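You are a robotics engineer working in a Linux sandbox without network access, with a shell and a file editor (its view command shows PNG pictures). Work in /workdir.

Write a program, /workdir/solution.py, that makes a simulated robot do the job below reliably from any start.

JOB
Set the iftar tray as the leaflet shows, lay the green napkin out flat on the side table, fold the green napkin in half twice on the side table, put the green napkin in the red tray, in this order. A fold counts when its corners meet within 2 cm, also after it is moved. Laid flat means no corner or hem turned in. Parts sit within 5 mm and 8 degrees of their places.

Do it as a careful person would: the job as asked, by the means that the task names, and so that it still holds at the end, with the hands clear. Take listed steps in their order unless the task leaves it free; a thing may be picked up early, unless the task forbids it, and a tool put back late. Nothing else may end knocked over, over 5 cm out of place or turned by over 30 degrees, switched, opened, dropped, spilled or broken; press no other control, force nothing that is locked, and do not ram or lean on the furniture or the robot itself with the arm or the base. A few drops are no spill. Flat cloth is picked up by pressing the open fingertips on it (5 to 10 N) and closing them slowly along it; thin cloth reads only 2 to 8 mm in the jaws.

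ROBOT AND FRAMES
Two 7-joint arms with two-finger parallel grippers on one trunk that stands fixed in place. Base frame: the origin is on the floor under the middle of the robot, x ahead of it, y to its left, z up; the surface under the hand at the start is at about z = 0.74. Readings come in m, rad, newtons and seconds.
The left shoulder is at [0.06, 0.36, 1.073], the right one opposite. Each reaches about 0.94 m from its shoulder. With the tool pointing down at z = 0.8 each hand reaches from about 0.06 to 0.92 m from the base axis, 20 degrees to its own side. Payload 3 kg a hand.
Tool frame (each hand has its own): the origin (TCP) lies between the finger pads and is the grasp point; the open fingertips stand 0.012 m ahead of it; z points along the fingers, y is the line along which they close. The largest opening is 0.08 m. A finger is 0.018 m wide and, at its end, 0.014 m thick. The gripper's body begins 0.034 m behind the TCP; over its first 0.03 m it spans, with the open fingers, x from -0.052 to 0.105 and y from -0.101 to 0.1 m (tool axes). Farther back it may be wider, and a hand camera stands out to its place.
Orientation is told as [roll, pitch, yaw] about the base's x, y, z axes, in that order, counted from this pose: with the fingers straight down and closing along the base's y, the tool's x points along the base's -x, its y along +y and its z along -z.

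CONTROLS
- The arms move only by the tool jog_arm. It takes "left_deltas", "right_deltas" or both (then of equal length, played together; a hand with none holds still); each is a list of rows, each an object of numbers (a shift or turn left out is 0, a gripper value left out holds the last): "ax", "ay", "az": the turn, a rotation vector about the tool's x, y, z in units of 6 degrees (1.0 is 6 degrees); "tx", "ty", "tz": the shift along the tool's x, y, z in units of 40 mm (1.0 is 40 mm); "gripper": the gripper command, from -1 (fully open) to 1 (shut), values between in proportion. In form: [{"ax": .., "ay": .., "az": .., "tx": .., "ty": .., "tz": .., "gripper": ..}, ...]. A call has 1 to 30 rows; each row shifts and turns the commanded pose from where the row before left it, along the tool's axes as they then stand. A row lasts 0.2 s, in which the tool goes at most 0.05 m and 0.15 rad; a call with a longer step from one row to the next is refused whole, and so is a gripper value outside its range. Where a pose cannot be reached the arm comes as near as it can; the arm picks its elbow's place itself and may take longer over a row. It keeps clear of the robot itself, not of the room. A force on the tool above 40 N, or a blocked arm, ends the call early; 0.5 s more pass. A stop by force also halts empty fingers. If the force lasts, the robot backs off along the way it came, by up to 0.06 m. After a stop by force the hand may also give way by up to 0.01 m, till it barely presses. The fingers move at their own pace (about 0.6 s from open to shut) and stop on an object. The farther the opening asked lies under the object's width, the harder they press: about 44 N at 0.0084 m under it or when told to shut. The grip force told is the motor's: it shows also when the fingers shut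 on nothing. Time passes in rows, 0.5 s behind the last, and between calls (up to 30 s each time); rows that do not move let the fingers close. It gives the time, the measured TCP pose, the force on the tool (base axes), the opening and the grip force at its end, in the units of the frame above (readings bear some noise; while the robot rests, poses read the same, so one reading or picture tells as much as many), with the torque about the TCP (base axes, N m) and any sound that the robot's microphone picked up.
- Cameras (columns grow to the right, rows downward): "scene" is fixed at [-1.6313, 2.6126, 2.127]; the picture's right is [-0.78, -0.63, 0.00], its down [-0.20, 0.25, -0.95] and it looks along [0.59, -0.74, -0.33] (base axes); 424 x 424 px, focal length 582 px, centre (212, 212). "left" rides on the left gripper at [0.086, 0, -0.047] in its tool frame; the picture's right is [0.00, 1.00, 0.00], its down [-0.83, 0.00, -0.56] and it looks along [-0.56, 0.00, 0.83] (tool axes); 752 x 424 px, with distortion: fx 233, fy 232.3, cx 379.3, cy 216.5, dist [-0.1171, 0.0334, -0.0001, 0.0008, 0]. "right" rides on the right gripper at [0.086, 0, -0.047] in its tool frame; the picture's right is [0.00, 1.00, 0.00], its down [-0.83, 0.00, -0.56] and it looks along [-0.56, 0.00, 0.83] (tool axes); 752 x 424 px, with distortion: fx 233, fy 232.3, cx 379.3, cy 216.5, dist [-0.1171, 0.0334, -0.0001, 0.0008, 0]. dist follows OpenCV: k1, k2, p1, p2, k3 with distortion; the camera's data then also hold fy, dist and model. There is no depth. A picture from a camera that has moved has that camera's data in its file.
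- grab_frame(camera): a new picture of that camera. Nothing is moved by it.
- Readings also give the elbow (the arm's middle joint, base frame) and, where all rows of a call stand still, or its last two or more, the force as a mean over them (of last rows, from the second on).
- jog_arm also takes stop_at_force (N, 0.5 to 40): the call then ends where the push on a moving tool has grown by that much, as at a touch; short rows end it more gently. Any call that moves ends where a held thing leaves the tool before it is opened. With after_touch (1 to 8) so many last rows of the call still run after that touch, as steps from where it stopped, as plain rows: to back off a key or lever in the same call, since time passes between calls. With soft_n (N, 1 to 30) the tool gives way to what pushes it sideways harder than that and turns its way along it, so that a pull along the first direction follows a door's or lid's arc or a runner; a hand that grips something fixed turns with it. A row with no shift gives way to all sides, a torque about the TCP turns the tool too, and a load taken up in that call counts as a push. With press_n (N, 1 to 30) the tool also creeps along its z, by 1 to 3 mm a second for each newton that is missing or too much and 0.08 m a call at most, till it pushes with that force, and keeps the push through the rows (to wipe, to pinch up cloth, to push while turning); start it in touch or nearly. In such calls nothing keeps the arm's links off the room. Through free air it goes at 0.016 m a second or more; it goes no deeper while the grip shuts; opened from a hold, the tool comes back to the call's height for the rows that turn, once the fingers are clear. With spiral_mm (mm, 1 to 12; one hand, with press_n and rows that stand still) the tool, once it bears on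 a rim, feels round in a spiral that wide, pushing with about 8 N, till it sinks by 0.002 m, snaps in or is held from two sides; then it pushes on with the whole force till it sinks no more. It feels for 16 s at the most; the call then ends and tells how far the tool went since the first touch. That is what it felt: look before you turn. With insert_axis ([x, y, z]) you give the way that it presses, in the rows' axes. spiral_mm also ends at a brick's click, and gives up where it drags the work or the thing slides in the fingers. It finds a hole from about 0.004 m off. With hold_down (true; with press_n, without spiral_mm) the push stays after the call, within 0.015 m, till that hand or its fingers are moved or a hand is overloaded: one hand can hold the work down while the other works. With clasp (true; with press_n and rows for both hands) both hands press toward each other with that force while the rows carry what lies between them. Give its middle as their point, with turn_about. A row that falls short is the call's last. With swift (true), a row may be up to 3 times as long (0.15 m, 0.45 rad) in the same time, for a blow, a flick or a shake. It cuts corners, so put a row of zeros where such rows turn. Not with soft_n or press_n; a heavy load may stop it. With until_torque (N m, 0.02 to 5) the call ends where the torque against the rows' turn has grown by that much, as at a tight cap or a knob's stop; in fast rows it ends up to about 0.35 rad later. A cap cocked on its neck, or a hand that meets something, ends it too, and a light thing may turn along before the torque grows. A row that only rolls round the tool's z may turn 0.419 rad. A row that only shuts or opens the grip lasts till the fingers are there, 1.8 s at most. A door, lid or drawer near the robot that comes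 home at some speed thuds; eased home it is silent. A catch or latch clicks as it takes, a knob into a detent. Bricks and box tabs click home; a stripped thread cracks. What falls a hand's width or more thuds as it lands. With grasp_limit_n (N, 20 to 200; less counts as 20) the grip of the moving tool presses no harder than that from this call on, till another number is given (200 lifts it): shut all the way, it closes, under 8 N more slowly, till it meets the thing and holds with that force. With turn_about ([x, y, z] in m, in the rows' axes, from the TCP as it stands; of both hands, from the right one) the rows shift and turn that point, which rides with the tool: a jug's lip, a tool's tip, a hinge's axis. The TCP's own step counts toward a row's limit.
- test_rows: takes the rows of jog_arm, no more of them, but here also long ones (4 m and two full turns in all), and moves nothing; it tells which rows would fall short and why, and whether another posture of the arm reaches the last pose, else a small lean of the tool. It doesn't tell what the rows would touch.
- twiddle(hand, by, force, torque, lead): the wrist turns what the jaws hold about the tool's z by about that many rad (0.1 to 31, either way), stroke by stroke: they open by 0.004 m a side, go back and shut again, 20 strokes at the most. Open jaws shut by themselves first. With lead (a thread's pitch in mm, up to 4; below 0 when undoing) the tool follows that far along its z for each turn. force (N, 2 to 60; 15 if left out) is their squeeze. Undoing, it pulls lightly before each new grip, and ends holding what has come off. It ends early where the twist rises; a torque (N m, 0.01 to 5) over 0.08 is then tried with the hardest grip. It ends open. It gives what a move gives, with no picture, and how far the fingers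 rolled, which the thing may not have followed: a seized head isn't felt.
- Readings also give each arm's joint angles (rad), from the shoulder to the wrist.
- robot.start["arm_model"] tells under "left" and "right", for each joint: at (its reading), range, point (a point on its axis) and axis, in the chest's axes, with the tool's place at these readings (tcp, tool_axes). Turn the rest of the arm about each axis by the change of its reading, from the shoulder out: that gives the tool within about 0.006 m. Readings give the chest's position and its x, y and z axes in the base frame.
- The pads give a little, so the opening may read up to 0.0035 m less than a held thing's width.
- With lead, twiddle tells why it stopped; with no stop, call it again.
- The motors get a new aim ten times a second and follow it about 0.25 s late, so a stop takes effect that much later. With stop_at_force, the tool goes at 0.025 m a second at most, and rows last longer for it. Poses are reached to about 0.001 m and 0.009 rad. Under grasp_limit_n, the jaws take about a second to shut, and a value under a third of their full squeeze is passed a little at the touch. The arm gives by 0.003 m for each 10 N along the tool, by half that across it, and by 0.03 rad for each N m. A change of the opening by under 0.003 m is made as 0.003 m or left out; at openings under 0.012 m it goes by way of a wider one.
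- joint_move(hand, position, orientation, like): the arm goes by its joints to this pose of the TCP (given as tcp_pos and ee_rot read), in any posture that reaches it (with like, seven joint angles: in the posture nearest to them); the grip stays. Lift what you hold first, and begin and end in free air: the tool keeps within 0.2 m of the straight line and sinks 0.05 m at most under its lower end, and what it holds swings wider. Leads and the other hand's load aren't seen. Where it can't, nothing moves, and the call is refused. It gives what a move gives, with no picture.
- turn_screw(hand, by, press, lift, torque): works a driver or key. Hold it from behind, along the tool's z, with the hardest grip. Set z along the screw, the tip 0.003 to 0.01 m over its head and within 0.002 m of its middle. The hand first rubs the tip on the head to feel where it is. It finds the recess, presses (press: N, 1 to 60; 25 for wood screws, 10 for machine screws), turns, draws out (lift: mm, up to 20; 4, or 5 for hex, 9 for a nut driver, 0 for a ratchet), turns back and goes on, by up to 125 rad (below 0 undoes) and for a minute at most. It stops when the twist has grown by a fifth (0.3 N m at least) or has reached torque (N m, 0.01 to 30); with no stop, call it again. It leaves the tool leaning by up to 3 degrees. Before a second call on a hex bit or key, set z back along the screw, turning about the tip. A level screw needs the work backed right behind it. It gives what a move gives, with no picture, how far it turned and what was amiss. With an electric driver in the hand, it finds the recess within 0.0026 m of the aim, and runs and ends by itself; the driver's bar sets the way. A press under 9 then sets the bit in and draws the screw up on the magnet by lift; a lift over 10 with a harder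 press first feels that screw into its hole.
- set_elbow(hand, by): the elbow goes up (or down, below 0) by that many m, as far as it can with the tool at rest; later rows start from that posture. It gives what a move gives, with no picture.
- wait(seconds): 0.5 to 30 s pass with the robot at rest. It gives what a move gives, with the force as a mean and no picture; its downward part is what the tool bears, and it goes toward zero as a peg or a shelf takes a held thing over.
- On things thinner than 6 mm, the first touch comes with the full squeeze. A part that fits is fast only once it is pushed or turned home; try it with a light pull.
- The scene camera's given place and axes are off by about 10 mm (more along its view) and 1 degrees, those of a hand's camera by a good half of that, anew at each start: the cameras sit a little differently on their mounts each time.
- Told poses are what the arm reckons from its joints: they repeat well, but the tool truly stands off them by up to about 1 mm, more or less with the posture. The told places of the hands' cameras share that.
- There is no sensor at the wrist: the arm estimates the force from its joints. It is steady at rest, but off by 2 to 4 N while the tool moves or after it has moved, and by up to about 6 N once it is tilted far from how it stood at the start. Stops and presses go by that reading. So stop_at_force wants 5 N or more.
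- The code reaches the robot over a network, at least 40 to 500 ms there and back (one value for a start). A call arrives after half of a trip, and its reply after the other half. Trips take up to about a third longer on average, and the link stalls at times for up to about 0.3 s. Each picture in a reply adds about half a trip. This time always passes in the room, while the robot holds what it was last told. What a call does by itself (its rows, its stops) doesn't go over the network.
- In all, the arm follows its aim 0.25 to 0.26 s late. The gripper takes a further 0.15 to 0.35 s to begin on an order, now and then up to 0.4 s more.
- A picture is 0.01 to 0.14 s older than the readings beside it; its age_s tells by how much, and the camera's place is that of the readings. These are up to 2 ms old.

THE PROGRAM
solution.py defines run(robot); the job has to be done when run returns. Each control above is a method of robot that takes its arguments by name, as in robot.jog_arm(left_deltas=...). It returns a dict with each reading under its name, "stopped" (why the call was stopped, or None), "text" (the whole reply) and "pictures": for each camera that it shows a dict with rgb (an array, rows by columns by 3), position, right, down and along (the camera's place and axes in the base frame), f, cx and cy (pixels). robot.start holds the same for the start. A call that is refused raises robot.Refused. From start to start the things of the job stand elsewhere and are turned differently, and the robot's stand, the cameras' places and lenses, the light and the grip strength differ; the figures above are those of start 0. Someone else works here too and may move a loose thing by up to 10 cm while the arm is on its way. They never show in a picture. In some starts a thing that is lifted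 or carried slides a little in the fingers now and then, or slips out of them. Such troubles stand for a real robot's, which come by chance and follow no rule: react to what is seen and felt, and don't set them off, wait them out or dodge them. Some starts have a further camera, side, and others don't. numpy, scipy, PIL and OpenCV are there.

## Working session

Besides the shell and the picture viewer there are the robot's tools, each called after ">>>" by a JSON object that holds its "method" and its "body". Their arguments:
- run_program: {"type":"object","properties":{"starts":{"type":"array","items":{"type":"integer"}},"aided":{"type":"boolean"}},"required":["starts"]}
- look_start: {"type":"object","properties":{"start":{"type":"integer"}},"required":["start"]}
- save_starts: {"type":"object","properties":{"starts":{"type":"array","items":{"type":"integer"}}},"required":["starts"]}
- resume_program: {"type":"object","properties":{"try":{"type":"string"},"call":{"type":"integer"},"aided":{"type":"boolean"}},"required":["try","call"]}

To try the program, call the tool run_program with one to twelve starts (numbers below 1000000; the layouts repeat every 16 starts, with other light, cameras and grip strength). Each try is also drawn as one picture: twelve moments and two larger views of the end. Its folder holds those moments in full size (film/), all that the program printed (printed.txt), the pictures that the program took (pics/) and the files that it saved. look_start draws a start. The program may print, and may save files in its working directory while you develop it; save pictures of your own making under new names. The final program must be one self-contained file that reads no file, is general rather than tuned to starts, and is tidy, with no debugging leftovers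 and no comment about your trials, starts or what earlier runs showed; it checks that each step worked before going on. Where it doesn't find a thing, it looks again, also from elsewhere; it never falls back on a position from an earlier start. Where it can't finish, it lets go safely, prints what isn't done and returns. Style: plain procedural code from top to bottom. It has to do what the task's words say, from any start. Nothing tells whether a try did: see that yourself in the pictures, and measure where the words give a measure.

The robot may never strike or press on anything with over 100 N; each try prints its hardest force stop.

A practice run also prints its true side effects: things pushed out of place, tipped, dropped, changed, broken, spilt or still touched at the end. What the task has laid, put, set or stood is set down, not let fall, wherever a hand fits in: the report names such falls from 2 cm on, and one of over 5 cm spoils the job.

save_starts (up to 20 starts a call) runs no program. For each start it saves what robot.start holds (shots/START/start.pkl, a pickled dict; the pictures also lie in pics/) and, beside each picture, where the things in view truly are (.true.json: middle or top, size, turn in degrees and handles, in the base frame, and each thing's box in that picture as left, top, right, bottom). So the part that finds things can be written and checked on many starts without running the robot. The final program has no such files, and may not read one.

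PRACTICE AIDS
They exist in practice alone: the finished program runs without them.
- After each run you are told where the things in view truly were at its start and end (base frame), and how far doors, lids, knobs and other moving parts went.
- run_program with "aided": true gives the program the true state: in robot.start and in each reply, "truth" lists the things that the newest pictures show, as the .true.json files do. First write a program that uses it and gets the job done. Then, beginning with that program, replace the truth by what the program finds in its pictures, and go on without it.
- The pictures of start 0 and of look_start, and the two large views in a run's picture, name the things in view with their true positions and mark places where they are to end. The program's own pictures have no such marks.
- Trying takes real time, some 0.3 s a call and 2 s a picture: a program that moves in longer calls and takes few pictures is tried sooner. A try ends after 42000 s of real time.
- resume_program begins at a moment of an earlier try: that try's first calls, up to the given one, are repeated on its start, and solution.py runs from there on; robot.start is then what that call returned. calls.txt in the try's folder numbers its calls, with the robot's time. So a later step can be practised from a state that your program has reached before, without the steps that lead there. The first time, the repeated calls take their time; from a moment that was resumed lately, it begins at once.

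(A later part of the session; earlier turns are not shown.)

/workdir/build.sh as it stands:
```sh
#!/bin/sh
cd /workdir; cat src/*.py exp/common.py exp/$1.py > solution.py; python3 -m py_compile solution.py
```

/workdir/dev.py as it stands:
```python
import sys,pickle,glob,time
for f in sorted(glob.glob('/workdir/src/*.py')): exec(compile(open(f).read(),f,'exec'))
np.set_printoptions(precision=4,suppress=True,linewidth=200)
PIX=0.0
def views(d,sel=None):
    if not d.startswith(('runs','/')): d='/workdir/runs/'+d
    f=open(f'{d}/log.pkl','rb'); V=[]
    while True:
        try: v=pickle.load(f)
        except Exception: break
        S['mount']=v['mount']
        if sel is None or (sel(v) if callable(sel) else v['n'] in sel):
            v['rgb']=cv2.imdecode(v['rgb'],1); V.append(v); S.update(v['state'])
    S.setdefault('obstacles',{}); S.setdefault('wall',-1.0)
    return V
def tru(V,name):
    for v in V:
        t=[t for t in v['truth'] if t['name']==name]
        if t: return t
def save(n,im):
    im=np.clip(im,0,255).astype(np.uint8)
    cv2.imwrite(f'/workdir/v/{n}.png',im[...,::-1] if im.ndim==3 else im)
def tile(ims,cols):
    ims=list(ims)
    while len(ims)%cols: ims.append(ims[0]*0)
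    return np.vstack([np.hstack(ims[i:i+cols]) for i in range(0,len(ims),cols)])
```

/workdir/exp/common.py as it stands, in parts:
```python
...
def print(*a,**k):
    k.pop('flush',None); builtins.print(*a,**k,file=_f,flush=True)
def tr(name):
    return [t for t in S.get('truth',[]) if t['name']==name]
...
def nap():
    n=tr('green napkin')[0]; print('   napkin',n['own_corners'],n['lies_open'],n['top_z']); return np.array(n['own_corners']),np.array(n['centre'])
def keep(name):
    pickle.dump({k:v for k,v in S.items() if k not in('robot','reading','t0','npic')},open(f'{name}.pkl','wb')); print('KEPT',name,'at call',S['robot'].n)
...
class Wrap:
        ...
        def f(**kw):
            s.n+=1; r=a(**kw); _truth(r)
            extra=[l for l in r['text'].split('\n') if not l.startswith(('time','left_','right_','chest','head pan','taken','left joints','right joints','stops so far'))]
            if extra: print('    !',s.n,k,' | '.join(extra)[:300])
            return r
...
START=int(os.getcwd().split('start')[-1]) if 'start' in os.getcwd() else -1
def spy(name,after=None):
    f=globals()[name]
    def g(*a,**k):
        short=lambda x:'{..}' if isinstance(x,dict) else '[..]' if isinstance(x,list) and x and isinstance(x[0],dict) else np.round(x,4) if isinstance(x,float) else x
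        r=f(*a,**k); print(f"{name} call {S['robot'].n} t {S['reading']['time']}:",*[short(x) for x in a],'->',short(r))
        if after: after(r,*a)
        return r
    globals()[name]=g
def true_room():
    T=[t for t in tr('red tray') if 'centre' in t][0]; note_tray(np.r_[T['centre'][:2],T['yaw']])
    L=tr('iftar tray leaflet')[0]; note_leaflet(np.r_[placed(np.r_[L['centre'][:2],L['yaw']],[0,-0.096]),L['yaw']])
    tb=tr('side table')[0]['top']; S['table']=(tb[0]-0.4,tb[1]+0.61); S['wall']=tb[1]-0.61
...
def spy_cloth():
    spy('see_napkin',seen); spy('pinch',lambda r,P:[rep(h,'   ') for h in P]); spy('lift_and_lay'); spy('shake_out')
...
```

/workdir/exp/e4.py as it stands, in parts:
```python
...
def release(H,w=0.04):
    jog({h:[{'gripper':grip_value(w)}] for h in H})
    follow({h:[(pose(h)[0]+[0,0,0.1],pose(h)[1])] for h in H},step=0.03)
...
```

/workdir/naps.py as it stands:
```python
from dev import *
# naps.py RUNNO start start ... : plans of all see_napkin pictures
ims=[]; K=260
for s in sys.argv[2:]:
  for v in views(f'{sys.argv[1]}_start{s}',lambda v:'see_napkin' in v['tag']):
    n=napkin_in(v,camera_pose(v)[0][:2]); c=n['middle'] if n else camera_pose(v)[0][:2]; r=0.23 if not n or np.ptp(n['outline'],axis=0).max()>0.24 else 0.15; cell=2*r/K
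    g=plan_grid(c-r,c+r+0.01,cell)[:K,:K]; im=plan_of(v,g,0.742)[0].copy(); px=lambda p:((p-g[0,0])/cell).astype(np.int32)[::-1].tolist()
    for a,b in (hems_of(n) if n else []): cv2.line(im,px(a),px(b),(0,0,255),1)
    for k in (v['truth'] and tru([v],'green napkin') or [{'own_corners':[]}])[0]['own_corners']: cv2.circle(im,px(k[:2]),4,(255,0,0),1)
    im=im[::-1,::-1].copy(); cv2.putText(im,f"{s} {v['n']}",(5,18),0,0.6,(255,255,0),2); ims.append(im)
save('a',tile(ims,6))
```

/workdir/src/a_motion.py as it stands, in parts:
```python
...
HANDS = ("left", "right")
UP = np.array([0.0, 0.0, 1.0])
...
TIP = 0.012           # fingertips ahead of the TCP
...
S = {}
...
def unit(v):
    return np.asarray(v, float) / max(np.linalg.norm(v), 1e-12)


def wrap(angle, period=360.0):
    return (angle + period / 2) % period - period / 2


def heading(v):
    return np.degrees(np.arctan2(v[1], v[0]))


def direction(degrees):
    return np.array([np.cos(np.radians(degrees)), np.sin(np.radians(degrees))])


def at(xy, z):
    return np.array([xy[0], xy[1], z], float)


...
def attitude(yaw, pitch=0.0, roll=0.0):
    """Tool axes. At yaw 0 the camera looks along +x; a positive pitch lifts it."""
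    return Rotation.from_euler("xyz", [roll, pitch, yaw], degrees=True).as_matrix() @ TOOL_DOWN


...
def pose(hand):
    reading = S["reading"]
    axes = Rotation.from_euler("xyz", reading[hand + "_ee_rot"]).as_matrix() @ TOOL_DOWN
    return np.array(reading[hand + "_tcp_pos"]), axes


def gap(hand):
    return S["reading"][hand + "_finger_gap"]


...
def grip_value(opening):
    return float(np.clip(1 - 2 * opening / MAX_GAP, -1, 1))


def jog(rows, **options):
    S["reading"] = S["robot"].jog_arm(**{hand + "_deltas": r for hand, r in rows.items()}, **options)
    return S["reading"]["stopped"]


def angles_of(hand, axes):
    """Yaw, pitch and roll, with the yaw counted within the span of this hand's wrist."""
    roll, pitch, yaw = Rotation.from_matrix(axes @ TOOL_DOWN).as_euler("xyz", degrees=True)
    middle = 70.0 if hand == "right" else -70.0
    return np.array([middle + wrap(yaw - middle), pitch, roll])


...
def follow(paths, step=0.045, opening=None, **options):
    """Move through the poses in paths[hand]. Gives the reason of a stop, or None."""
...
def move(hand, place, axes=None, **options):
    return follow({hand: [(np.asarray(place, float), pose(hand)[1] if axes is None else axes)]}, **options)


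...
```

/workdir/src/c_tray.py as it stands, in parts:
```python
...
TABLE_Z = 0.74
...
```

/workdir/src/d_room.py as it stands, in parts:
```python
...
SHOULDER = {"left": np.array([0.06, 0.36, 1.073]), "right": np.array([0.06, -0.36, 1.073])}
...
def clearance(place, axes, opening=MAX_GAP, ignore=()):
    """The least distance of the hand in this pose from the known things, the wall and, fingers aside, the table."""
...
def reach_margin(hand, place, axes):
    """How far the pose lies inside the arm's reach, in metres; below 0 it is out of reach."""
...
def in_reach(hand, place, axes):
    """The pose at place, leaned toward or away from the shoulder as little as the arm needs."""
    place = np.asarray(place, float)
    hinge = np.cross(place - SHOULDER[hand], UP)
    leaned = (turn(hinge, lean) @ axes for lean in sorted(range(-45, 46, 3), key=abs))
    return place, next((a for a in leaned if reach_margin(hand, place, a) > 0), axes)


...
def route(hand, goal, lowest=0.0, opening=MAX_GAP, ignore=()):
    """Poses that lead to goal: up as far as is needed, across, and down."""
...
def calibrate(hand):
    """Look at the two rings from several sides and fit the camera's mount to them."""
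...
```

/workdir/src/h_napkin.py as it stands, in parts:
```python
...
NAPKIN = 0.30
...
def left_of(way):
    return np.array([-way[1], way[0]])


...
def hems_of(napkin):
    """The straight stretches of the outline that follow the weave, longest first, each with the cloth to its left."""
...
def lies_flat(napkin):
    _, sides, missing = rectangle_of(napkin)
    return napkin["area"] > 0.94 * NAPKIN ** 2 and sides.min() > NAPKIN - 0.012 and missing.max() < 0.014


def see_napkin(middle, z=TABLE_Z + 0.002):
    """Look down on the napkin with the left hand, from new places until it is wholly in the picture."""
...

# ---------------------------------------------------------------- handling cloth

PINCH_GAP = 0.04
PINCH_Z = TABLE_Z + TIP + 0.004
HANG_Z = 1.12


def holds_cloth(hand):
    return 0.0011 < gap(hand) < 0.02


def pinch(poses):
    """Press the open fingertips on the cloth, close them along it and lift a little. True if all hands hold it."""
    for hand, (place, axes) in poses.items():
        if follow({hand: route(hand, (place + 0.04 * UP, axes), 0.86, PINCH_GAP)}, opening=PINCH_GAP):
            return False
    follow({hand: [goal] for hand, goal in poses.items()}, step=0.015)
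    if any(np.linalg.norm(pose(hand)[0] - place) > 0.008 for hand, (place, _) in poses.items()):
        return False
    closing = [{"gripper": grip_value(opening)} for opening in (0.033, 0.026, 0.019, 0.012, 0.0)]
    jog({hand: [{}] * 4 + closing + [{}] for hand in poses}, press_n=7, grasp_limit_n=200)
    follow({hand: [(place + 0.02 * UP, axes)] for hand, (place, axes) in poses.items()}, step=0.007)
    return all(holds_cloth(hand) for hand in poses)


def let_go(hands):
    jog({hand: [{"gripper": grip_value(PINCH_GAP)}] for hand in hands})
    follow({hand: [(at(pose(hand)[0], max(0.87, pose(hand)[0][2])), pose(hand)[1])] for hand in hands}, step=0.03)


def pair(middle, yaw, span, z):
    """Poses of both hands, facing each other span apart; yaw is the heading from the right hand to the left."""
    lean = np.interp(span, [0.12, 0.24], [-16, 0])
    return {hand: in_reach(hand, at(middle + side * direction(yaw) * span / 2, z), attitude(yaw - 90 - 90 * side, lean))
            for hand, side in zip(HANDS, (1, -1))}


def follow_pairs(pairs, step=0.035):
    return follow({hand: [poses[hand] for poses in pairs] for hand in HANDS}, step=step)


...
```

View /workdir/v/a.png

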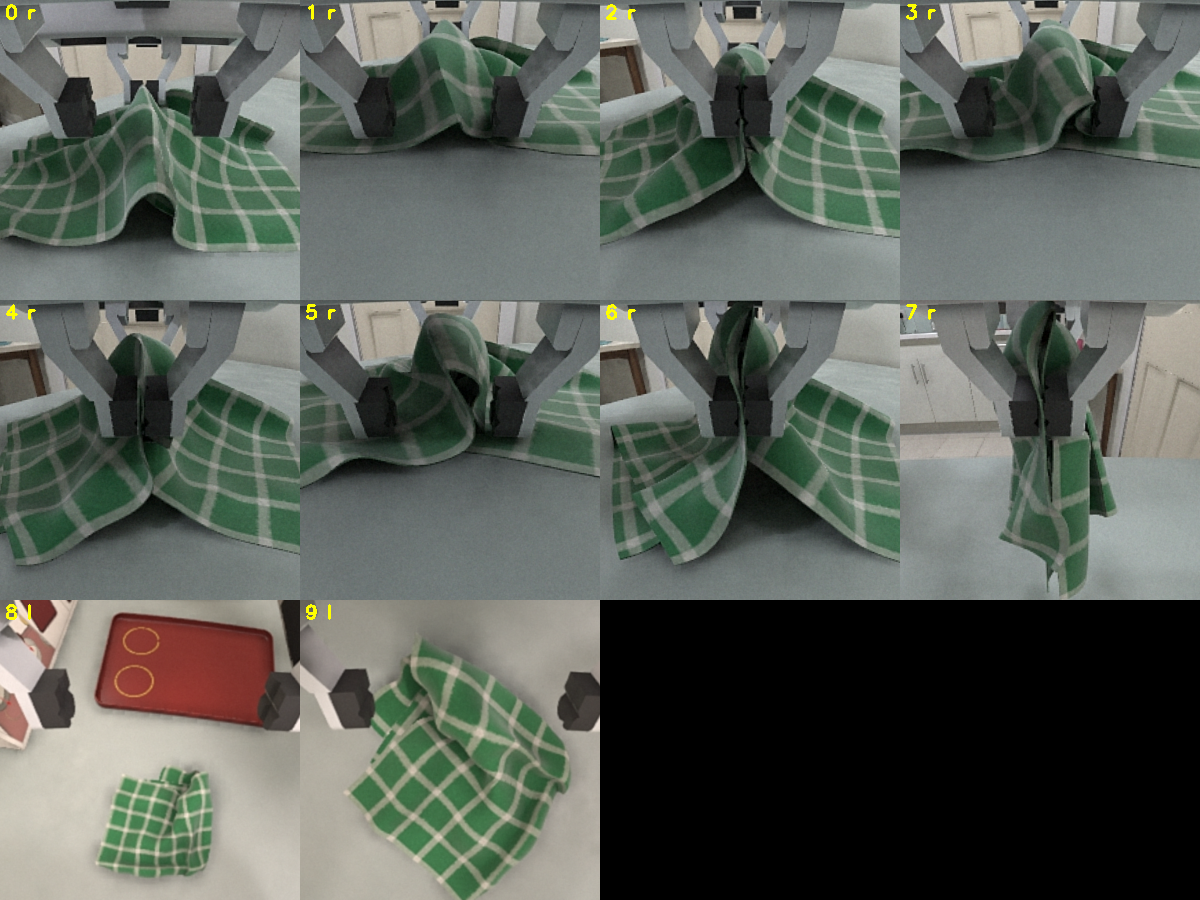

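```bash
cd /workdir
python3 - <<'E'
import re
s=open('src/h_napkin.py').read()
i=s.index('# ---------------------------------------------------------------- handling cloth')
s=s[:i]+'''# ---------------------------------------------------------------- handling cloth

PINCH_GAP = 0.04
PINCH_Z = TABLE_Z + TIP + 0.005
HEM_INSET = 0.028


def holds_cloth(hand):
    return 0.0011 < gap(hand) < 0.02


def reach_down(poses):
    """Bring the open fingers down to the poses. True if they got there."""
    for hand, (place, axes) in poses.items():
        if follow({hand: route(hand, (place + 0.05 * UP, axes), 0.86, PINCH_GAP)}, opening=PINCH_GAP):
            return False
    follow({hand: [(place + 0.012 * UP, axes), (place + 0.005 * UP, axes), (place, axes)]
            for hand, (place, axes) in poses.items()}, step=0.015)
    return all(np.linalg.norm(pose(hand)[0] - place) < 0.006 for hand, (place, _) in poses.items())


def pinch(poses):
    """Press the open fingertips on the cloth, close them along it and lift a little. True if all hands hold it."""
    if not reach_down(poses):
        return False
    closing = [{"gripper": grip_value(opening)} for opening in (0.033, 0.026, 0.019, 0.012, 0.0)]
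    jog({hand: [{}] * 4 + closing + [{}] for hand in poses}, press_n=7, grasp_limit_n=200)
    follow({hand: [(place + 0.02 * UP, axes)] for hand, (place, axes) in poses.items()}, step=0.007)
    return all(holds_cloth(hand) for hand in poses)


def rise(hands):
    follow({hand: [(at(pose(hand)[0], max(0.87, pose(hand)[0][2])), pose(hand)[1])] for hand in hands}, step=0.03)


def unpinch(hands):
    """Set the fingertips down and open them along the cloth, which draws the pinched ridge out again."""
    follow({hand: [(at(pose(hand)[0], PINCH_Z), attitude(*angles_of(hand, pose(hand)[1])[:2]))] for hand in hands}, step=0.015)
    opening = [{"gripper": grip_value(width)} for width in (0.02, 0.035, 0.05)]
    jog({hand: [{}] * 4 + opening for hand in hands}, press_n=5)
    rise(hands)


def level_pose(hand, place, yaw, pitch=0.0, most=24.0):
    """The pose at place with both fingertips equally high, pitched no more than the arm needs."""
    pitches = sorted(np.arange(-24.0, most + 1, 2), key=lambda p: abs(p - pitch))
    return place, attitude(yaw, next((p for p in pitches if reach_margin(hand, place, attitude(yaw, p)) > 0), pitch))


def pair(middle, yaw, span, z):
    """Poses of both hands, facing each other span apart; yaw is the heading from the right hand to the left."""
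    poses = {}
    for hand, side in zip(HANDS, (1, -1)):
        most = np.interp(span, [0.12, 0.24], [-16, 0])
        poses[hand] = level_pose(hand, at(middle + side * direction(yaw) * span / 2, z), yaw - 90 - 90 * side, most, most)
        if z > TABLE_Z + 0.1:
            poses[hand] = in_reach(hand, *poses[hand])
    return poses


def arms_apart(poses):
    """The least distance between the two arms, seen from above."""
    left, right = (np.linspace(SHOULDER[hand], poses[hand][0] - 0.207 * poses[hand][1][:, 2], 30)[:, :2] for hand in HANDS)
    return np.linalg.norm(left[:, None] - right, axis=2).min()


def room_for(poses):
    """The least of the margins that these poses keep to reach, table edge, other things and each other."""
    front, left = S["table"]
    margins = [(reach_margin(hand, place, axes) * 10, clearance(place, axes, PINCH_GAP) - 0.006,
                place[0] - front - 0.03, left - place[1] - 0.03) for hand, (place, axes) in poses.items()]
    return min(np.min(margins), arms_apart(poses) - 0.15 if len(poses) == 2 else 1)


def follow_pairs(pairs, step=0.035):
    return follow({hand: [poses[hand] for poses in pairs] for hand in HANDS}, step=step)


def pair_yaw(way):
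    return 90 + wrap(heading(way) - 90, 180)


def lift_and_lay(middle, yaw, span, hang, end, new_yaw, side):
    """Lift the line that both hands hold till the cloth hangs free, and draw it down onto the table.

    The cloth hangs by hang below the line. The line ends at end, having moved to the left of its
    heading if side is 1, else to its right, so that the cloth trails flat behind it."""
    way = side * left_of(direction(new_yaw))
    length = min(hang, NAPKIN - HEM_INSET)
    start, top = end - way * (length + 0.04), TABLE_Z + hang + 0.05
    lifting = [pair(middle + (start - middle) * part, yaw + (new_yaw - yaw) * part, span,
                    np.interp(part, [0, 0.5], [TABLE_Z + 0.7 * hang, top])) for part in np.linspace(0, 1, 5)]
    laying = [pair(end - way * back, new_yaw, span, TABLE_Z + TIP + height)
              for back, height in ((length, 0.95 * length), (0.5 * length, 0.42 * length), (0.03, 0.02), (0.0, 0.008))]
    return not follow_pairs(lifting) and not follow_pairs(laying, 0.025)


def grips_on(napkin):
    """Poses in which the left hand could pinch a corner or another tip of the napkin, the best first."""
    outline, found = napkin["outline"], []
    ends = np.array([end for hem in hems_of(napkin) for end in hem] + [[9.0, 9.0]])
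    for i in range(0, len(outline), 4):
        sides = unit(outline[(i + 35) % len(outline)] - outline[i]), unit(outline[i - 35] - outline[i])
        inward = left_of(unit(sides[0] - sides[1]))
        worth = inward @ sides[0] + 0.3 * min(2, (np.linalg.norm(ends - outline[i], axis=1) < 0.015).sum())
        found.append((worth, outline[i] + 0.03 * inward, inward))
    for _, xy, inward in sorted(found, key=lambda f: -f[0]):
        for yaw in sorted((-70 + wrap(heading(inward) + more + 70) for more in (90, -90)), key=lambda a: abs(a + 70)):
            goal = level_pose("left", at(xy, PINCH_Z), yaw)
            if room_for({"left": goal}) > 0:
                yield goal, inward


def shake_out(napkin, spot, skip):
    """Let the napkin hang from one tip and trail it onto the table, which lays its lowest corner free."""
    (place, axes), inward = next(itertools.islice(grips_on(napkin), 8 * skip, None), ((None, None), None))
    if place is None:
        return False
    held = pinch({"left": (place, axes)})
    if held:
        turned = attitude(-90 + wrap(angles_of("left", axes)[0] - heading(inward) + 90, 180))
        end = max(S["table"][0] + 0.05, 0.06 + np.sqrt(max(0, 0.3 ** 2 - (spot[1] - SHOULDER["left"][1]) ** 2)), 0.29)
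        path = [(at(place[:2] + 0.3 * (spot - place[:2]), 0.95), axes), (at([0.66, spot[1]], 1.17), turned)]
        path += [([x, spot[1], z], turned) for x, z in ((0.68, 1.14), (end + 0.17, 0.93), (end + 0.04, 0.79), (end, 0.765))]
        held = not follow({"left": [in_reach("left", *goal) for goal in path]}, step=0.04)
    unpinch(["left"])
    return held


def hem_grip(start, end):
    """Middle, yaw and span of the two-handed pinch along this hem, or None if the hands have no room there."""
    way, span = unit(end - start), np.linalg.norm(end - start) - 0.028
    middle, yaw = (start + end) / 2 + HEM_INSET * left_of(way), pair_yaw(way)
    return (middle, yaw, span) if span > 0.1 and room_for(pair(middle, yaw, span, PINCH_Z)) > 0 else None


def lay_by_hem(hem, spot):
    """Let the napkin hang from a hem and lay it down behind that. Gives the way in which the hem led, or None."""
    middle, yaw, span = hem_grip(*hem)
    side = 1 if (hem[0] - hem[1]) @ direction(yaw) > 0 else -1
    yaws = (90, 80, 100, 70) if span > NAPKIN - 0.06 else (125, 55, 110, 70, 90)
    ways = {new_yaw: side * left_of(direction(new_yaw)) for new_yaw in yaws}
    new_yaw = next((y for y in yaws if room_for(pair(spot + 0.12 * ways[y], y, span, PINCH_Z)) > 0), 90)
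    held = pinch(pair(middle, yaw, span, PINCH_Z)) and lift_and_lay(middle, yaw, span, 0.33, spot + 0.12 * ways[new_yaw], new_yaw, side)
    unpinch(HANDS)
    return ways[new_yaw] if held else None


def clear_the_view(spot):
    follow({"right": route("right", in_reach("right", at(spot - [0.05, 0.38], 0.98), attitude(70)))})


def spread_napkin(spot, rounds=12):
    """Lay the napkin out flat round spot. Gives what is then seen of it, or None."""
    led, misses = None, 0
    for _ in range(rounds):
        clear_the_view(spot)
        napkin = see_napkin(spot)
        if napkin is None or lies_flat(napkin):
            return napkin
        hems = [hem for hem in hems_of(napkin) if hem_grip(*hem)]
        hems.sort(key=lambda hem: -np.linalg.norm(hem[1] - hem[0]) + (0.0 if led is None else 0.06 * led @ left_of(unit(hem[0] - hem[1]))))
        if hems:
            led = lay_by_hem(hems[0], spot)
        else:
            led = np.array([-1.0, 0.0]) if shake_out(napkin, spot, misses) else None
        misses = misses + 1 if led is None else 0
    return None
'''
open('src/h_napkin.py','w').write(s)
E
cat > exp/e6.py <<'E'
def main(robot):
    global HEM_INSET
    true_room(); spy_cloth(); spy('unpinch',lambda r,*a:nap() if tr('green napkin') else 0)
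    HEM_INSET=(0.028,0.022,0.033)[START%3]
    move('right',[0.42,S['tray'][1]-0.36,1.0],attitude(20)); print(calibrate('left'),S['tray'])
    edge=S['obstacles']['tray'][:,1].max()
    spot=np.array([max(0.48,S['table'][0]+0.19),min(S['table'][1]-0.2,edge+0.2)]); S['spot']=spot; print(spot,S['table'],HEM_INSET)
    n=spread_napkin(spot,4)
    if not n: clear_the_view(spot); n=see_napkin(spot)
    print('FLAT',lies_flat(n)); keep('flat')
E
./build.sh e6
```

```text
(no output)
```

>>> {"method": "run_program", "body": {"starts": [0,1,2,3,4,5,7,8,9], "aided": true}}

```text
start 0: the program ran to its end; ended at 160 s after 57 calls; force stops 0; side effects: none; picture: runs/019_start0/film.png
truly, at the start (base frame, m): red tray middle [0.552, -0.247, 0.748], turned -87.0 degrees; steel coaster middle [0.555, -0.552, 0.758], turned -90.0 degrees; tea glass middle [0.762, -0.505, 0.766], turned -89.0 degrees; glass cover middle [0.661, -0.447, 0.766], turned -91.0 degrees; date bowl middle [0.495, -0.474, 0.762], turned -90.0 degrees; date middle [0.35, -0.45, 0.749], turned 60.0 degrees; date middle [0.393, -0.556, 0.759], turned -13.0 degrees; date middle [0.491, -0.623, 0.749], turned 180.0 degrees; green napkin middle [0.619, 0.002, 0.754], its own corners [[0.577, -0.013, 0.741], [0.538, 0.052, 0.742], [0.603, 0.085, 0.746], [0.677, -0.109, 0.741]], 32% lying open; side table top [0.725, -0.265, 0.74], turned -90.0 degrees; red tray top [0.498, -0.249, 0.744], turned -87.0 degrees; wooden board middle [0.53, -0.51, 0.745], turned -90.0 degrees; iftar tray leaflet middle [0.872, -0.259, 0.873], turned -86.0 degrees
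truly, at the end (base frame, m): red tray middle [0.552, -0.247, 0.748], turned -87.0 degrees; steel coaster middle [0.555, -0.552, 0.758], turned -90.0 degrees; tea glass middle [0.762, -0.505, 0.766], turned -89.0 degrees; glass cover middle [0.661, -0.447, 0.766], turned -91.0 degrees; date bowl middle [0.495, -0.474, 0.762], turned -90.0 degrees; date middle [0.35, -0.45, 0.749], turned 60.0 degrees; green napkin middle [0.47, 0.013, 0.746], its own corners [[0.591, 0.065, 0.741], [0.349, 0.091, 0.742], [0.482, -0.111, 0.741], [0.546, -0.09, 0.741]], 48% lying open; side table top [0.725, -0.265, 0.74], turned -90.0 degrees; red tray top [0.498, -0.249, 0.744], turned -87.0 degrees; wooden board middle [0.53, -0.51, 0.745], turned -90.0 degrees; iftar tray leaflet middle [0.872, -0.259, 0.873], turned -86.0 degrees

start 1: the program ran to its end; ended at 132 s after 52 calls; force stops 0; side effects: none; picture: runs/019_start1/film.png
truly, at the start (base frame, m): red tray middle [0.529, -0.245, 0.748], turned -99.0 degrees; steel coaster middle [0.523, -0.606, 0.755], turned 19.0 degrees; tea glass middle [0.67, -0.584, 0.794], turned -171.0 degrees; glass cover middle [0.64, -0.466, 0.766], turned -90.0 degrees; date bowl middle [0.539, -0.449, 0.762], turned 81.0 degrees; date middle [0.387, -0.608, 0.753], turned 82.0 degrees; date middle [0.45, -0.442, 0.759], turned 133.0 degrees; date middle [0.412, -0.56, 0.759], turned 8.0 degrees; green napkin middle [0.53, -0.015, 0.754], its own corners [[0.491, -0.026, 0.741], [0.456, 0.033, 0.757], [0.534, 0.103, 0.77], [0.599, -0.123, 0.741]], 36% lying open; side table top [0.725, -0.265, 0.74], turned -90.0 degrees; red tray top [0.475, -0.237, 0.744], turned -99.0 degrees; wooden board middle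 [0.53, -0.51, 0.745], turned -90.0 degrees; iftar tray leaflet middle [0.834, -0.257, 0.873], turned -86.0 degrees
truly, at the end (base frame, m): red tray middle [0.529, -0.245, 0.748], turned -99.0 degrees; steel coaster middle [0.523, -0.606, 0.755], turned 19.0 degrees; tea glass middle [0.67, -0.584, 0.794], turned -171.0 degrees; glass cover middle [0.64, -0.466, 0.766], turned -90.0 degrees; date bowl middle [0.539, -0.449, 0.762], turned 81.0 degrees; date middle [0.45, -0.442, 0.759], turned 133.0 degrees; green napkin middle [0.51, 0.079, 0.748], its own corners [[0.473, 0.107, 0.741], [0.549, -0.038, 0.743], [0.666, 0.075, 0.745], [0.453, 0.246, 0.766]], 64% lying open; side table top [0.725, -0.265, 0.74], turned -90.0 degrees; red tray top [0.475, -0.237, 0.744], turned -99.0 degrees; wooden board middle [0.53, -0.51, 0.745], turned -90.0 degrees; iftar tray leaflet middle [0.834, -0.257, 0.873], turned -86.0 degrees

start 2: the program ran to its end; ended at 171 s after 60 calls; force stops 0; side effects: none; picture: runs/019_start2/film.png
truly, at the start (base frame, m): red tray middle [0.491, -0.283, 0.748], turned 102.0 degrees; steel coaster middle [0.521, -0.588, 0.758], turned -90.0 degrees; tea glass middle [0.643, -0.659, 0.784], turned -54.0 degrees; glass cover middle [0.606, -0.502, 0.766], turned -90.0 degrees; date bowl middle [0.461, -0.51, 0.762], turned -90.0 degrees; date middle [0.361, -0.479, 0.759], turned -97.0 degrees; date middle [0.315, -0.603, 0.749], turned 70.0 degrees; date middle [0.44, -0.61, 0.759], turned -28.0 degrees; green napkin middle [0.574, -0.048, 0.755], its own corners [[0.54, -0.073, 0.741], [0.521, -0.008, 0.787], [0.532, 0.018, 0.747], [0.651, -0.141, 0.741]], 30% lying open; side table top [0.675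, -0.315, 0.74], turned -90.0 degrees; red tray top [0.544, -0.272, 0.744], turned 102.0 degrees; wooden board middle [0.496, -0.546, 0.745], turned -90.0 degrees; iftar tray leaflet middle [0.812, -0.317, 0.873], turned -97.0 degrees
truly, at the end (base frame, m): red tray middle [0.491, -0.283, 0.748], turned 102.0 degrees; steel coaster middle [0.521, -0.588, 0.758], turned -90.0 degrees; tea glass middle [0.643, -0.659, 0.784], turned -54.0 degrees; glass cover middle [0.606, -0.502, 0.766], turned -90.0 degrees; date bowl middle [0.461, -0.51, 0.762], turned -90.0 degrees; date middle [0.361, -0.479, 0.759], turned -97.0 degrees; date middle [0.315, -0.603, 0.749], turned 70.0 degrees; green napkin middle [0.488, 0.121, 0.75], its own corners [[0.624, 0.024, 0.748], [0.513, 0.21, 0.74], [0.337, 0.106, 0.741], [0.437, -0.034, 0.741]], 55% lying open; side table top [0.675, -0.315, 0.74], turned -90.0 degrees; red tray top [0.544, -0.272, 0.744], turned 102.0 degrees; wooden board middle [0.496, -0.546, 0.745], turned -90.0 degrees; iftar tray leaflet middle [0.812, -0.317, 0.873], turned -97.0 degrees

start 3: the program ran to its end; ended at 152 s after 80 calls; force stops 2, the hardest at 72 N; side effects: none; picture: runs/019_start3/film.png
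truly, at the start (base frame, m): red tray middle [0.422, -0.032, 0.748], turned 81.0 degrees; steel coaster middle [0.473, -0.321, 0.758], turned -86.0 degrees; tea glass middle [0.585, -0.429, 0.784], turned 171.0 degrees; glass cover middle [0.567, -0.225, 0.766], turned -114.0 degrees; date bowl middle [0.366, -0.252, 0.762], turned -86.0 degrees; date middle [0.482, -0.234, 0.759], turned -19.0 degrees; green napkin middle [0.476, 0.158, 0.759], its own corners [[0.447, 0.129, 0.741], [0.393, 0.172, 0.756], [0.443, 0.205, 0.754], [0.563, 0.099, 0.743]], 27% lying open; side table top [0.625, -0.065, 0.74], turned -90.0 degrees; red tray top [0.476, -0.041, 0.744], turned 81.0 degrees; iftar tray leaflet middle [0.801, -0.1, 0.873], turned -79.0 degrees; wooden board middle [0.446, -0.281, 0.745], turned -86.0 degrees
truly, at the end (base frame, m): red tray middle [0.422, -0.032, 0.748], turned 81.0 degrees; steel coaster middle [0.473, -0.321, 0.758], turned -86.0 degrees; tea glass middle [0.585, -0.429, 0.784], turned 171.0 degrees; glass cover middle [0.567, -0.225, 0.766], turned -114.0 degrees; date bowl middle [0.366, -0.252, 0.762], turned -86.0 degrees; date middle [0.265, -0.238, 0.749], turned -84.0 degrees; date middle [0.482, -0.234, 0.759], turned -19.0 degrees; green napkin middle [0.475, 0.256, 0.75], its own corners [[0.474, 0.165, 0.748], [0.631, 0.255, 0.741], [0.355, 0.369, 0.741], [0.46, 0.228, 0.786]], 38% lying open; side table top [0.625, -0.065, 0.74], turned -90.0 degrees; red tray top [0.476, -0.041, 0.744], turned 81.0 degrees; wooden board middle [0.446, -0.281, 0.745], turned -86.0 degrees; iftar tray leaflet middle [0.801, -0.1, 0.873], turned -79.0 degrees

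start 4: the program ran to its end; ended at 178 s after 61 calls; force stops 0; side effects: none; picture: runs/019_start4/film.png
truly, at the start (base frame, m): red tray middle [0.424, -0.219, 0.748], turned -97.0 degrees; steel coaster middle [0.376, -0.582, 0.758], turned 56.0 degrees; tea glass middle [0.663, -0.561, 0.767], turned -85.0 degrees; glass cover middle [0.543, -0.46, 0.766], turned -90.0 degrees; date bowl middle [0.398, -0.469, 0.762], turned -90.0 degrees; date middle [0.294, -0.461, 0.759], turned -115.0 degrees; date middle [0.449, -0.606, 0.749], turned 149.0 degrees; date middle [0.479, -0.473, 0.759], turned 92.0 degrees; green napkin middle [0.398, 0.035, 0.757], its own corners [[0.36, 0.022, 0.741], [0.319, 0.079, 0.743], [0.37, 0.103, 0.759], [0.468, -0.062, 0.741]], 31% lying open; side table top [0.625, -0.265, 0.74], turned -90.0 degrees; red tray top [0.369, -0.213, 0.744], turned -97.0 degrees; wooden board middle [0.433, -0.504, 0.745], turned -90.0 degrees; iftar tray leaflet middle [0.768, -0.273, 0.873], turned -100.0 degrees
truly, at the end (base frame, m): red tray middle [0.424, -0.219, 0.748], turned -97.0 degrees; steel coaster middle [0.376, -0.582, 0.758], turned 56.0 degrees; tea glass middle [0.663, -0.561, 0.767], turned -85.0 degrees; glass cover middle [0.543, -0.46, 0.766], turned -90.0 degrees; date bowl middle [0.398, -0.469, 0.762], turned -90.0 degrees; date middle [0.479, -0.473, 0.759], turned 92.0 degrees; green napkin middle [0.488, 0.105, 0.743], its own corners [[0.341, 0.256, 0.741], [0.341, -0.036, 0.751], [0.633, -0.037, 0.741], [0.624, 0.233, 0.741]], 92% lying open; side table top [0.625, -0.265, 0.74], turned -90.0 degrees; red tray top [0.369, -0.213, 0.744], turned -97.0 degrees; wooden board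 middle [0.433, -0.504, 0.745], turned -90.0 degrees; iftar tray leaflet middle [0.768, -0.273, 0.873], turned -100.0 degrees

start 5: the program ran to its end; ended at 136 s after 56 calls; force stops 0; side effects: none; picture: runs/019_start5/film.png
truly, at the start (base frame, m): red tray middle [0.45, -0.042, 0.748], turned -88.0 degrees; steel coaster middle [0.444, -0.369, 0.758], turned -22.0 degrees; tea glass middle [0.675, -0.387, 0.784], turned 54.0 degrees; glass cover middle [0.561, -0.3, 0.766], turned -125.0 degrees; date bowl middle [0.389, -0.271, 0.762], turned -88.0 degrees; date middle [0.371, -0.348, 0.759], turned -80.0 degrees; date middle [0.274, -0.237, 0.759], turned 17.0 degrees; date middle [0.29, -0.389, 0.759], turned -37.0 degrees; green napkin middle [0.5, 0.237, 0.756], its own corners [[0.465, 0.217, 0.741], [0.434, 0.24, 0.756], [0.456, 0.281, 0.754], [0.594, 0.204, 0.741]], 28% lying open; side table top [0.625, -0.065, 0.74], turned -90.0 degrees; red tray top [0.395, -0.045, 0.744], turned -88.0 degrees; wooden board middle [0.425, -0.305, 0.745], turned -88.0 degrees; iftar tray leaflet middle [0.779, -0.093, 0.873], turned -102.0 degrees
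truly, at the end (base frame, m): red tray middle [0.45, -0.042, 0.748], turned -88.0 degrees; steel coaster middle [0.444, -0.369, 0.758], turned -22.0 degrees; tea glass middle [0.675, -0.387, 0.784], turned 54.0 degrees; glass cover middle [0.561, -0.3, 0.766], turned -125.0 degrees; date bowl middle [0.389, -0.271, 0.762], turned -88.0 degrees; date middle [0.371, -0.348, 0.759], turned -80.0 degrees; date middle [0.274, -0.237, 0.759], turned 17.0 degrees; date middle [0.29, -0.389, 0.759], turned -37.0 degrees; green napkin middle [0.481, 0.272, 0.751], its own corners [[0.599, 0.281, 0.743], [0.403, 0.238, 0.789], [0.469, 0.282, 0.741], [0.629, 0.269, 0.741]], 40% lying open; side table top [0.625, -0.065, 0.74], turned -90.0 degrees; red tray top [0.395, -0.045, 0.744], turned -88.0 degrees; wooden board middle [0.425, -0.305, 0.745], turned -88.0 degrees; iftar tray leaflet middle [0.779, -0.093, 0.873], turned -102.0 degrees

start 7: the program ran to its end; ended at 89 s after 62 calls; force stops 18, the hardest at 64 N; side effects: none; picture: runs/019_start7/film.png
truly, at the start (base frame, m): red tray middle [0.411, -0.118, 0.748], turned 91.0 degrees; steel coaster middle [0.45, -0.431, 0.758], turned -92.0 degrees; tea glass middle [0.535, -0.434, 0.794], turned -92.0 degrees; glass cover middle [0.589, -0.327, 0.763], turned -159.0 degrees; date bowl middle [0.426, -0.34, 0.762], turned 2.0 degrees; date middle [0.342, -0.369, 0.759], turned -143.0 degrees; date middle [0.386, -0.431, 0.759], turned 66.0 degrees; date middle [0.286, -0.462, 0.759], turned 92.0 degrees; green napkin middle [0.437, 0.11, 0.756], its own corners [[0.399, 0.092, 0.741], [0.369, 0.162, 0.743], [0.489, 0.255, 0.741], [0.49, 0.006, 0.747]], 36% lying open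; side table top [0.625, -0.165, 0.74], turned -90.0 degrees; red tray top [0.466, -0.117, 0.744], turned 91.0 degrees; wooden board middle [0.426, -0.388, 0.745], turned -92.0 degrees; iftar tray leaflet middle [0.802, -0.202, 0.873], turned -109.0 degrees
truly, at the end (base frame, m): red tray middle [0.425, -0.154, 0.748], turned 94.0 degrees; steel coaster middle [0.45, -0.431, 0.758], turned -92.0 degrees; tea glass middle [0.535, -0.434, 0.794], turned -92.0 degrees; glass cover middle [0.589, -0.327, 0.763], turned -159.0 degrees; date bowl middle [0.426, -0.34, 0.762], turned 2.0 degrees; date middle [0.342, -0.369, 0.759], turned -143.0 degrees; date middle [0.386, -0.431, 0.759], turned 66.0 degrees; date middle [0.286, -0.462, 0.759], turned 92.0 degrees; green napkin middle [0.437, 0.11, 0.756], its own corners [[0.399, 0.092, 0.741], [0.369, 0.162, 0.743], [0.489, 0.255, 0.741], [0.49, 0.006, 0.747]], 36% lying open; side table top [0.625, -0.165, 0.74], turned -90.0 degrees; red tray top [0.48, -0.15, 0.744], turned 94.0 degrees; wooden board middle [0.426, -0.388, 0.745], turned -92.0 degrees; iftar tray leaflet middle [0.802, -0.202, 0.873], turned -109.0 degrees

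start 8: the program ran to its end; ended at 205 s after 62 calls; force stops 0; side effects: none; picture: runs/019_start8/film.png
truly, at the start (base frame, m): red tray middle [0.537, -0.228, 0.748], turned 118.0 degrees; steel coaster middle [0.549, -0.602, 0.756], turned 141.0 degrees; tea glass middle [0.761, -0.572, 0.767], turned -96.0 degrees; glass cover middle [0.635, -0.462, 0.766], turned -88.0 degrees; date bowl middle [0.533, -0.478, 0.762], turned 122.0 degrees; date middle [0.435, -0.446, 0.759], turned 55.0 degrees; date middle [0.349, -0.554, 0.749], turned 52.0 degrees; date middle [0.444, -0.562, 0.759], turned 6.0 degrees; green napkin middle [0.525, -0.003, 0.755], its own corners [[0.494, -0.027, 0.741], [0.475, 0.029, 0.78], [0.474, 0.06, 0.745], [0.62, -0.059, 0.759]], 29% lying open; side table top [0.725, -0.265, 0.74], turned -90.0 degrees; red tray top [0.586, -0.202, 0.744], turned 118.0 degrees; wooden board middle [0.526, -0.51, 0.745], turned -88.0 degrees; iftar tray leaflet middle [0.901, -0.309, 0.873], turned -94.0 degrees
truly, at the end (base frame, m): red tray middle [0.537, -0.228, 0.748], turned 118.0 degrees; steel coaster middle [0.549, -0.602, 0.756], turned 141.0 degrees; tea glass middle [0.761, -0.572, 0.767], turned -96.0 degrees; glass cover middle [0.635, -0.462, 0.766], turned -88.0 degrees; date bowl middle [0.533, -0.478, 0.762], turned 122.0 degrees; date middle [0.435, -0.446, 0.759], turned 55.0 degrees; green napkin middle [0.462, 0.111, 0.747], its own corners [[0.396, 0.207, 0.741], [0.426, 0.124, 0.741], [0.514, 0.01, 0.741], [0.445, 0.0, 0.741]], 37% lying open; side table top [0.725, -0.265, 0.74], turned -90.0 degrees; red tray top [0.586, -0.202, 0.744], turned 118.0 degrees; wooden board middle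 [0.526, -0.51, 0.745], turned -88.0 degrees

start 9: the program ran to its end; ended at 134 s after 56 calls; force stops 0; side effects: none; picture: runs/019_start9/film.png
truly, at the start (base frame, m): red tray middle [0.464, 0.047, 0.748], turned -85.0 degrees; steel coaster middle [0.437, -0.306, 0.755], turned 102.0 degrees; tea glass middle [0.65, -0.343, 0.767], turned 63.0 degrees; glass cover middle [0.593, -0.177, 0.763], turned 58.0 degrees; date bowl middle [0.325, -0.202, 0.762], turned 91.0 degrees; date middle [0.484, -0.164, 0.759], turned -14.0 degrees; date middle [0.285, -0.126, 0.759], turned 85.0 degrees; date middle [0.296, -0.326, 0.749], turned -22.0 degrees; green napkin middle [0.424, 0.277, 0.756], its own corners [[0.399, 0.246, 0.741], [0.338, 0.263, 0.75], [0.368, 0.312, 0.744], [0.532, 0.223, 0.741]], 30% lying open; side table top [0.625, 0.035, 0.74], turned -90.0 degrees; red tray top [0.409, 0.043, 0.744], turned -85.0 degrees; wooden board middle [0.43, -0.21, 0.745], turned -90.0 degrees; iftar tray leaflet middle [0.795, -0.025, 0.873], turned -88.0 degrees
truly, at the end (base frame, m): red tray middle [0.464, 0.047, 0.748], turned -85.0 degrees; tea glass middle [0.65, -0.343, 0.767], turned 63.0 degrees; glass cover middle [0.593, -0.177, 0.763], turned 58.0 degrees; date bowl middle [0.325, -0.202, 0.762], turned 91.0 degrees; date middle [0.484, -0.164, 0.759], turned -14.0 degrees; date middle [0.285, -0.126, 0.759], turned 85.0 degrees; green napkin middle [0.497, 0.394, 0.752], its own corners [[0.433, 0.286, 0.741], [0.569, 0.433, 0.752], [0.655, 0.379, 0.741], [0.485, 0.447, 0.741]], 36% lying open; side table top [0.625, 0.035, 0.74], turned -90.0 degrees; red tray top [0.409, 0.043, 0.744], turned -85.0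 degrees; wooden board middle [0.43, -0.21, 0.745], turned -90.0 degrees; iftar tray leaflet middle [0.795, -0.025, 0.873], turned -88.0 degrees
```

```bash
cd /workdir; grep -h -E "FLAT|Trace|Error" runs/019_start*/log.txt | tr '\n' ' '; grep -E " ! " runs/019_start*/log.txt | cut -c10-210 | head -20; python3 naps.py 019 0 1 2 3 4 5 7 8 9
```

```text
FLAT False FLAT False FLAT False FLAT False FLAT False FLAT False FLAT False FLAT False FLAT False start2/log.txt:    ! 10 jog_arm right hand out of reach, approached as far as the arm can: row 7 (row 7: the arm would meet the other arm; short by 0.018 m and 0.052 rad)
start3/log.txt:    ! 10 jog_arm right hand out of reach, approached as far as the arm can: row 8 (row 8: the arm would meet the other arm; short by 0.021 m and 0.052 rad) | stopped in row 9 (left hand)
start3/log.txt:    ! 25 jog_arm right hand out of reach, approached as far as the arm can: row 14 (row 14: the arm would meet the other arm; short by 0.017 m and 0.07 rad)
start3/log.txt:    ! 29 jog_arm left hand out of reach, approached as far as the arm can: row 6 (row 6: joint 5, 6 at its end (1 is at the shoulder); short by 0.027 m and 0.017 rad)
start3/log.txt:    ! 30 jog_arm left hand out of reach, approached as far as the arm can: row 1 (row 1: joint 5, 6 at its end (1 is at the shoulder); short by 0.012 m and 0.052 rad)
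start3/log.txt:    ! 31 jog_arm left hand out of reach, approached as far as the arm can: row 7 (row 7: the arm would meet the other arm; short by 0.009 m and 0.0 rad)
start3/log.txt:    ! 32 jog_arm the left wrist leant on something, up to 14 N
start3/log.txt:    ! 33 jog_arm the left wrist leant on something, up to 14 N | stopped in row 1 (left hand): the arm was blocked (arm near the other arm); the commanded pose is now the measured one
start3/log.txt:    ! 34 jog_arm the left wrist leant on something, up to 8 N
start3/log.txt:    ! 35 jog_arm left hand out of reach, approached as far as the arm can: row 4 (row 4: joint 5, 6 at its end (1 is at the shoulder); short by 0.005 m and 0.035 rad)
start3/log.txt:    ! 37 jog_arm left hand out of reach, approached as far as the arm can: row 2 (row 2: joint 5, 6 at its end (1 is at the shoulder); short by 0.014 m and 0.087 rad)
start3/log.txt:    ! 39 jog_arm left hand out of reach, approached as far as the arm can: row 2 (row 2: joint 5, 6 at its end (1 is at the shoulder); short by 0.014 m and 0.087 rad)
start3/log.txt:    ! 41 jog_arm left hand out of reach, approached as far as the arm can: row 2 (row 2: joint 5, 6 at its end (1 is at the shoulder); short by 0.014 m and 0.087 rad)
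start3/log.txt:    ! 43 jog_arm left hand out of reach, approached as far as the arm can: row 2 (row 2: joint 5, 6 at its end (1 is at the shoulder); short by 0.013 m and 0.087 rad)
start3/log.txt:    ! 45 jog_arm left hand out of reach, approached as far as the arm can: row 3 (row 3: joint 5, 6 at its end (1 is at the shoulder); short by 0.003 m and 0.07 rad)
start3/log.txt:    ! 46 jog_arm left hand out of reach, approached as far as the arm can: row 3 (row 3: joint 6, 7 at its end (1 is at the shoulder); short by 0.004 m and 0.07 rad)
start3/log.txt:    ! 51 jog_arm left hand out of reach, approached as far as the arm can: row 2 (row 2: joint 6, 7 at its end (1 is at the shoulder); short by 0.032 m and 0.105 rad)
start3/log.txt:    ! 53 jog_arm left hand out of reach, approached as far as the arm can: row 2 (row 2: joint 6, 7 at its end (1 is at the shoulder); short by 0.026 m and 0.07 rad)
start3/log.txt:    ! 55 jog_arm left hand out of reach, approached as far as the arm can: row 2 (row 2: joint 6, 7 at its end (1 is at the shoulder); short by 0.03 m and 0.087 rad)
start3/log.txt:    ! 57 jog_arm left hand out of reach, approached as far as the arm can: row 2 (row 2: joint 6, 7 at its end (1 is at the shoulder); short by 0.03 m and 0.087 rad)
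```

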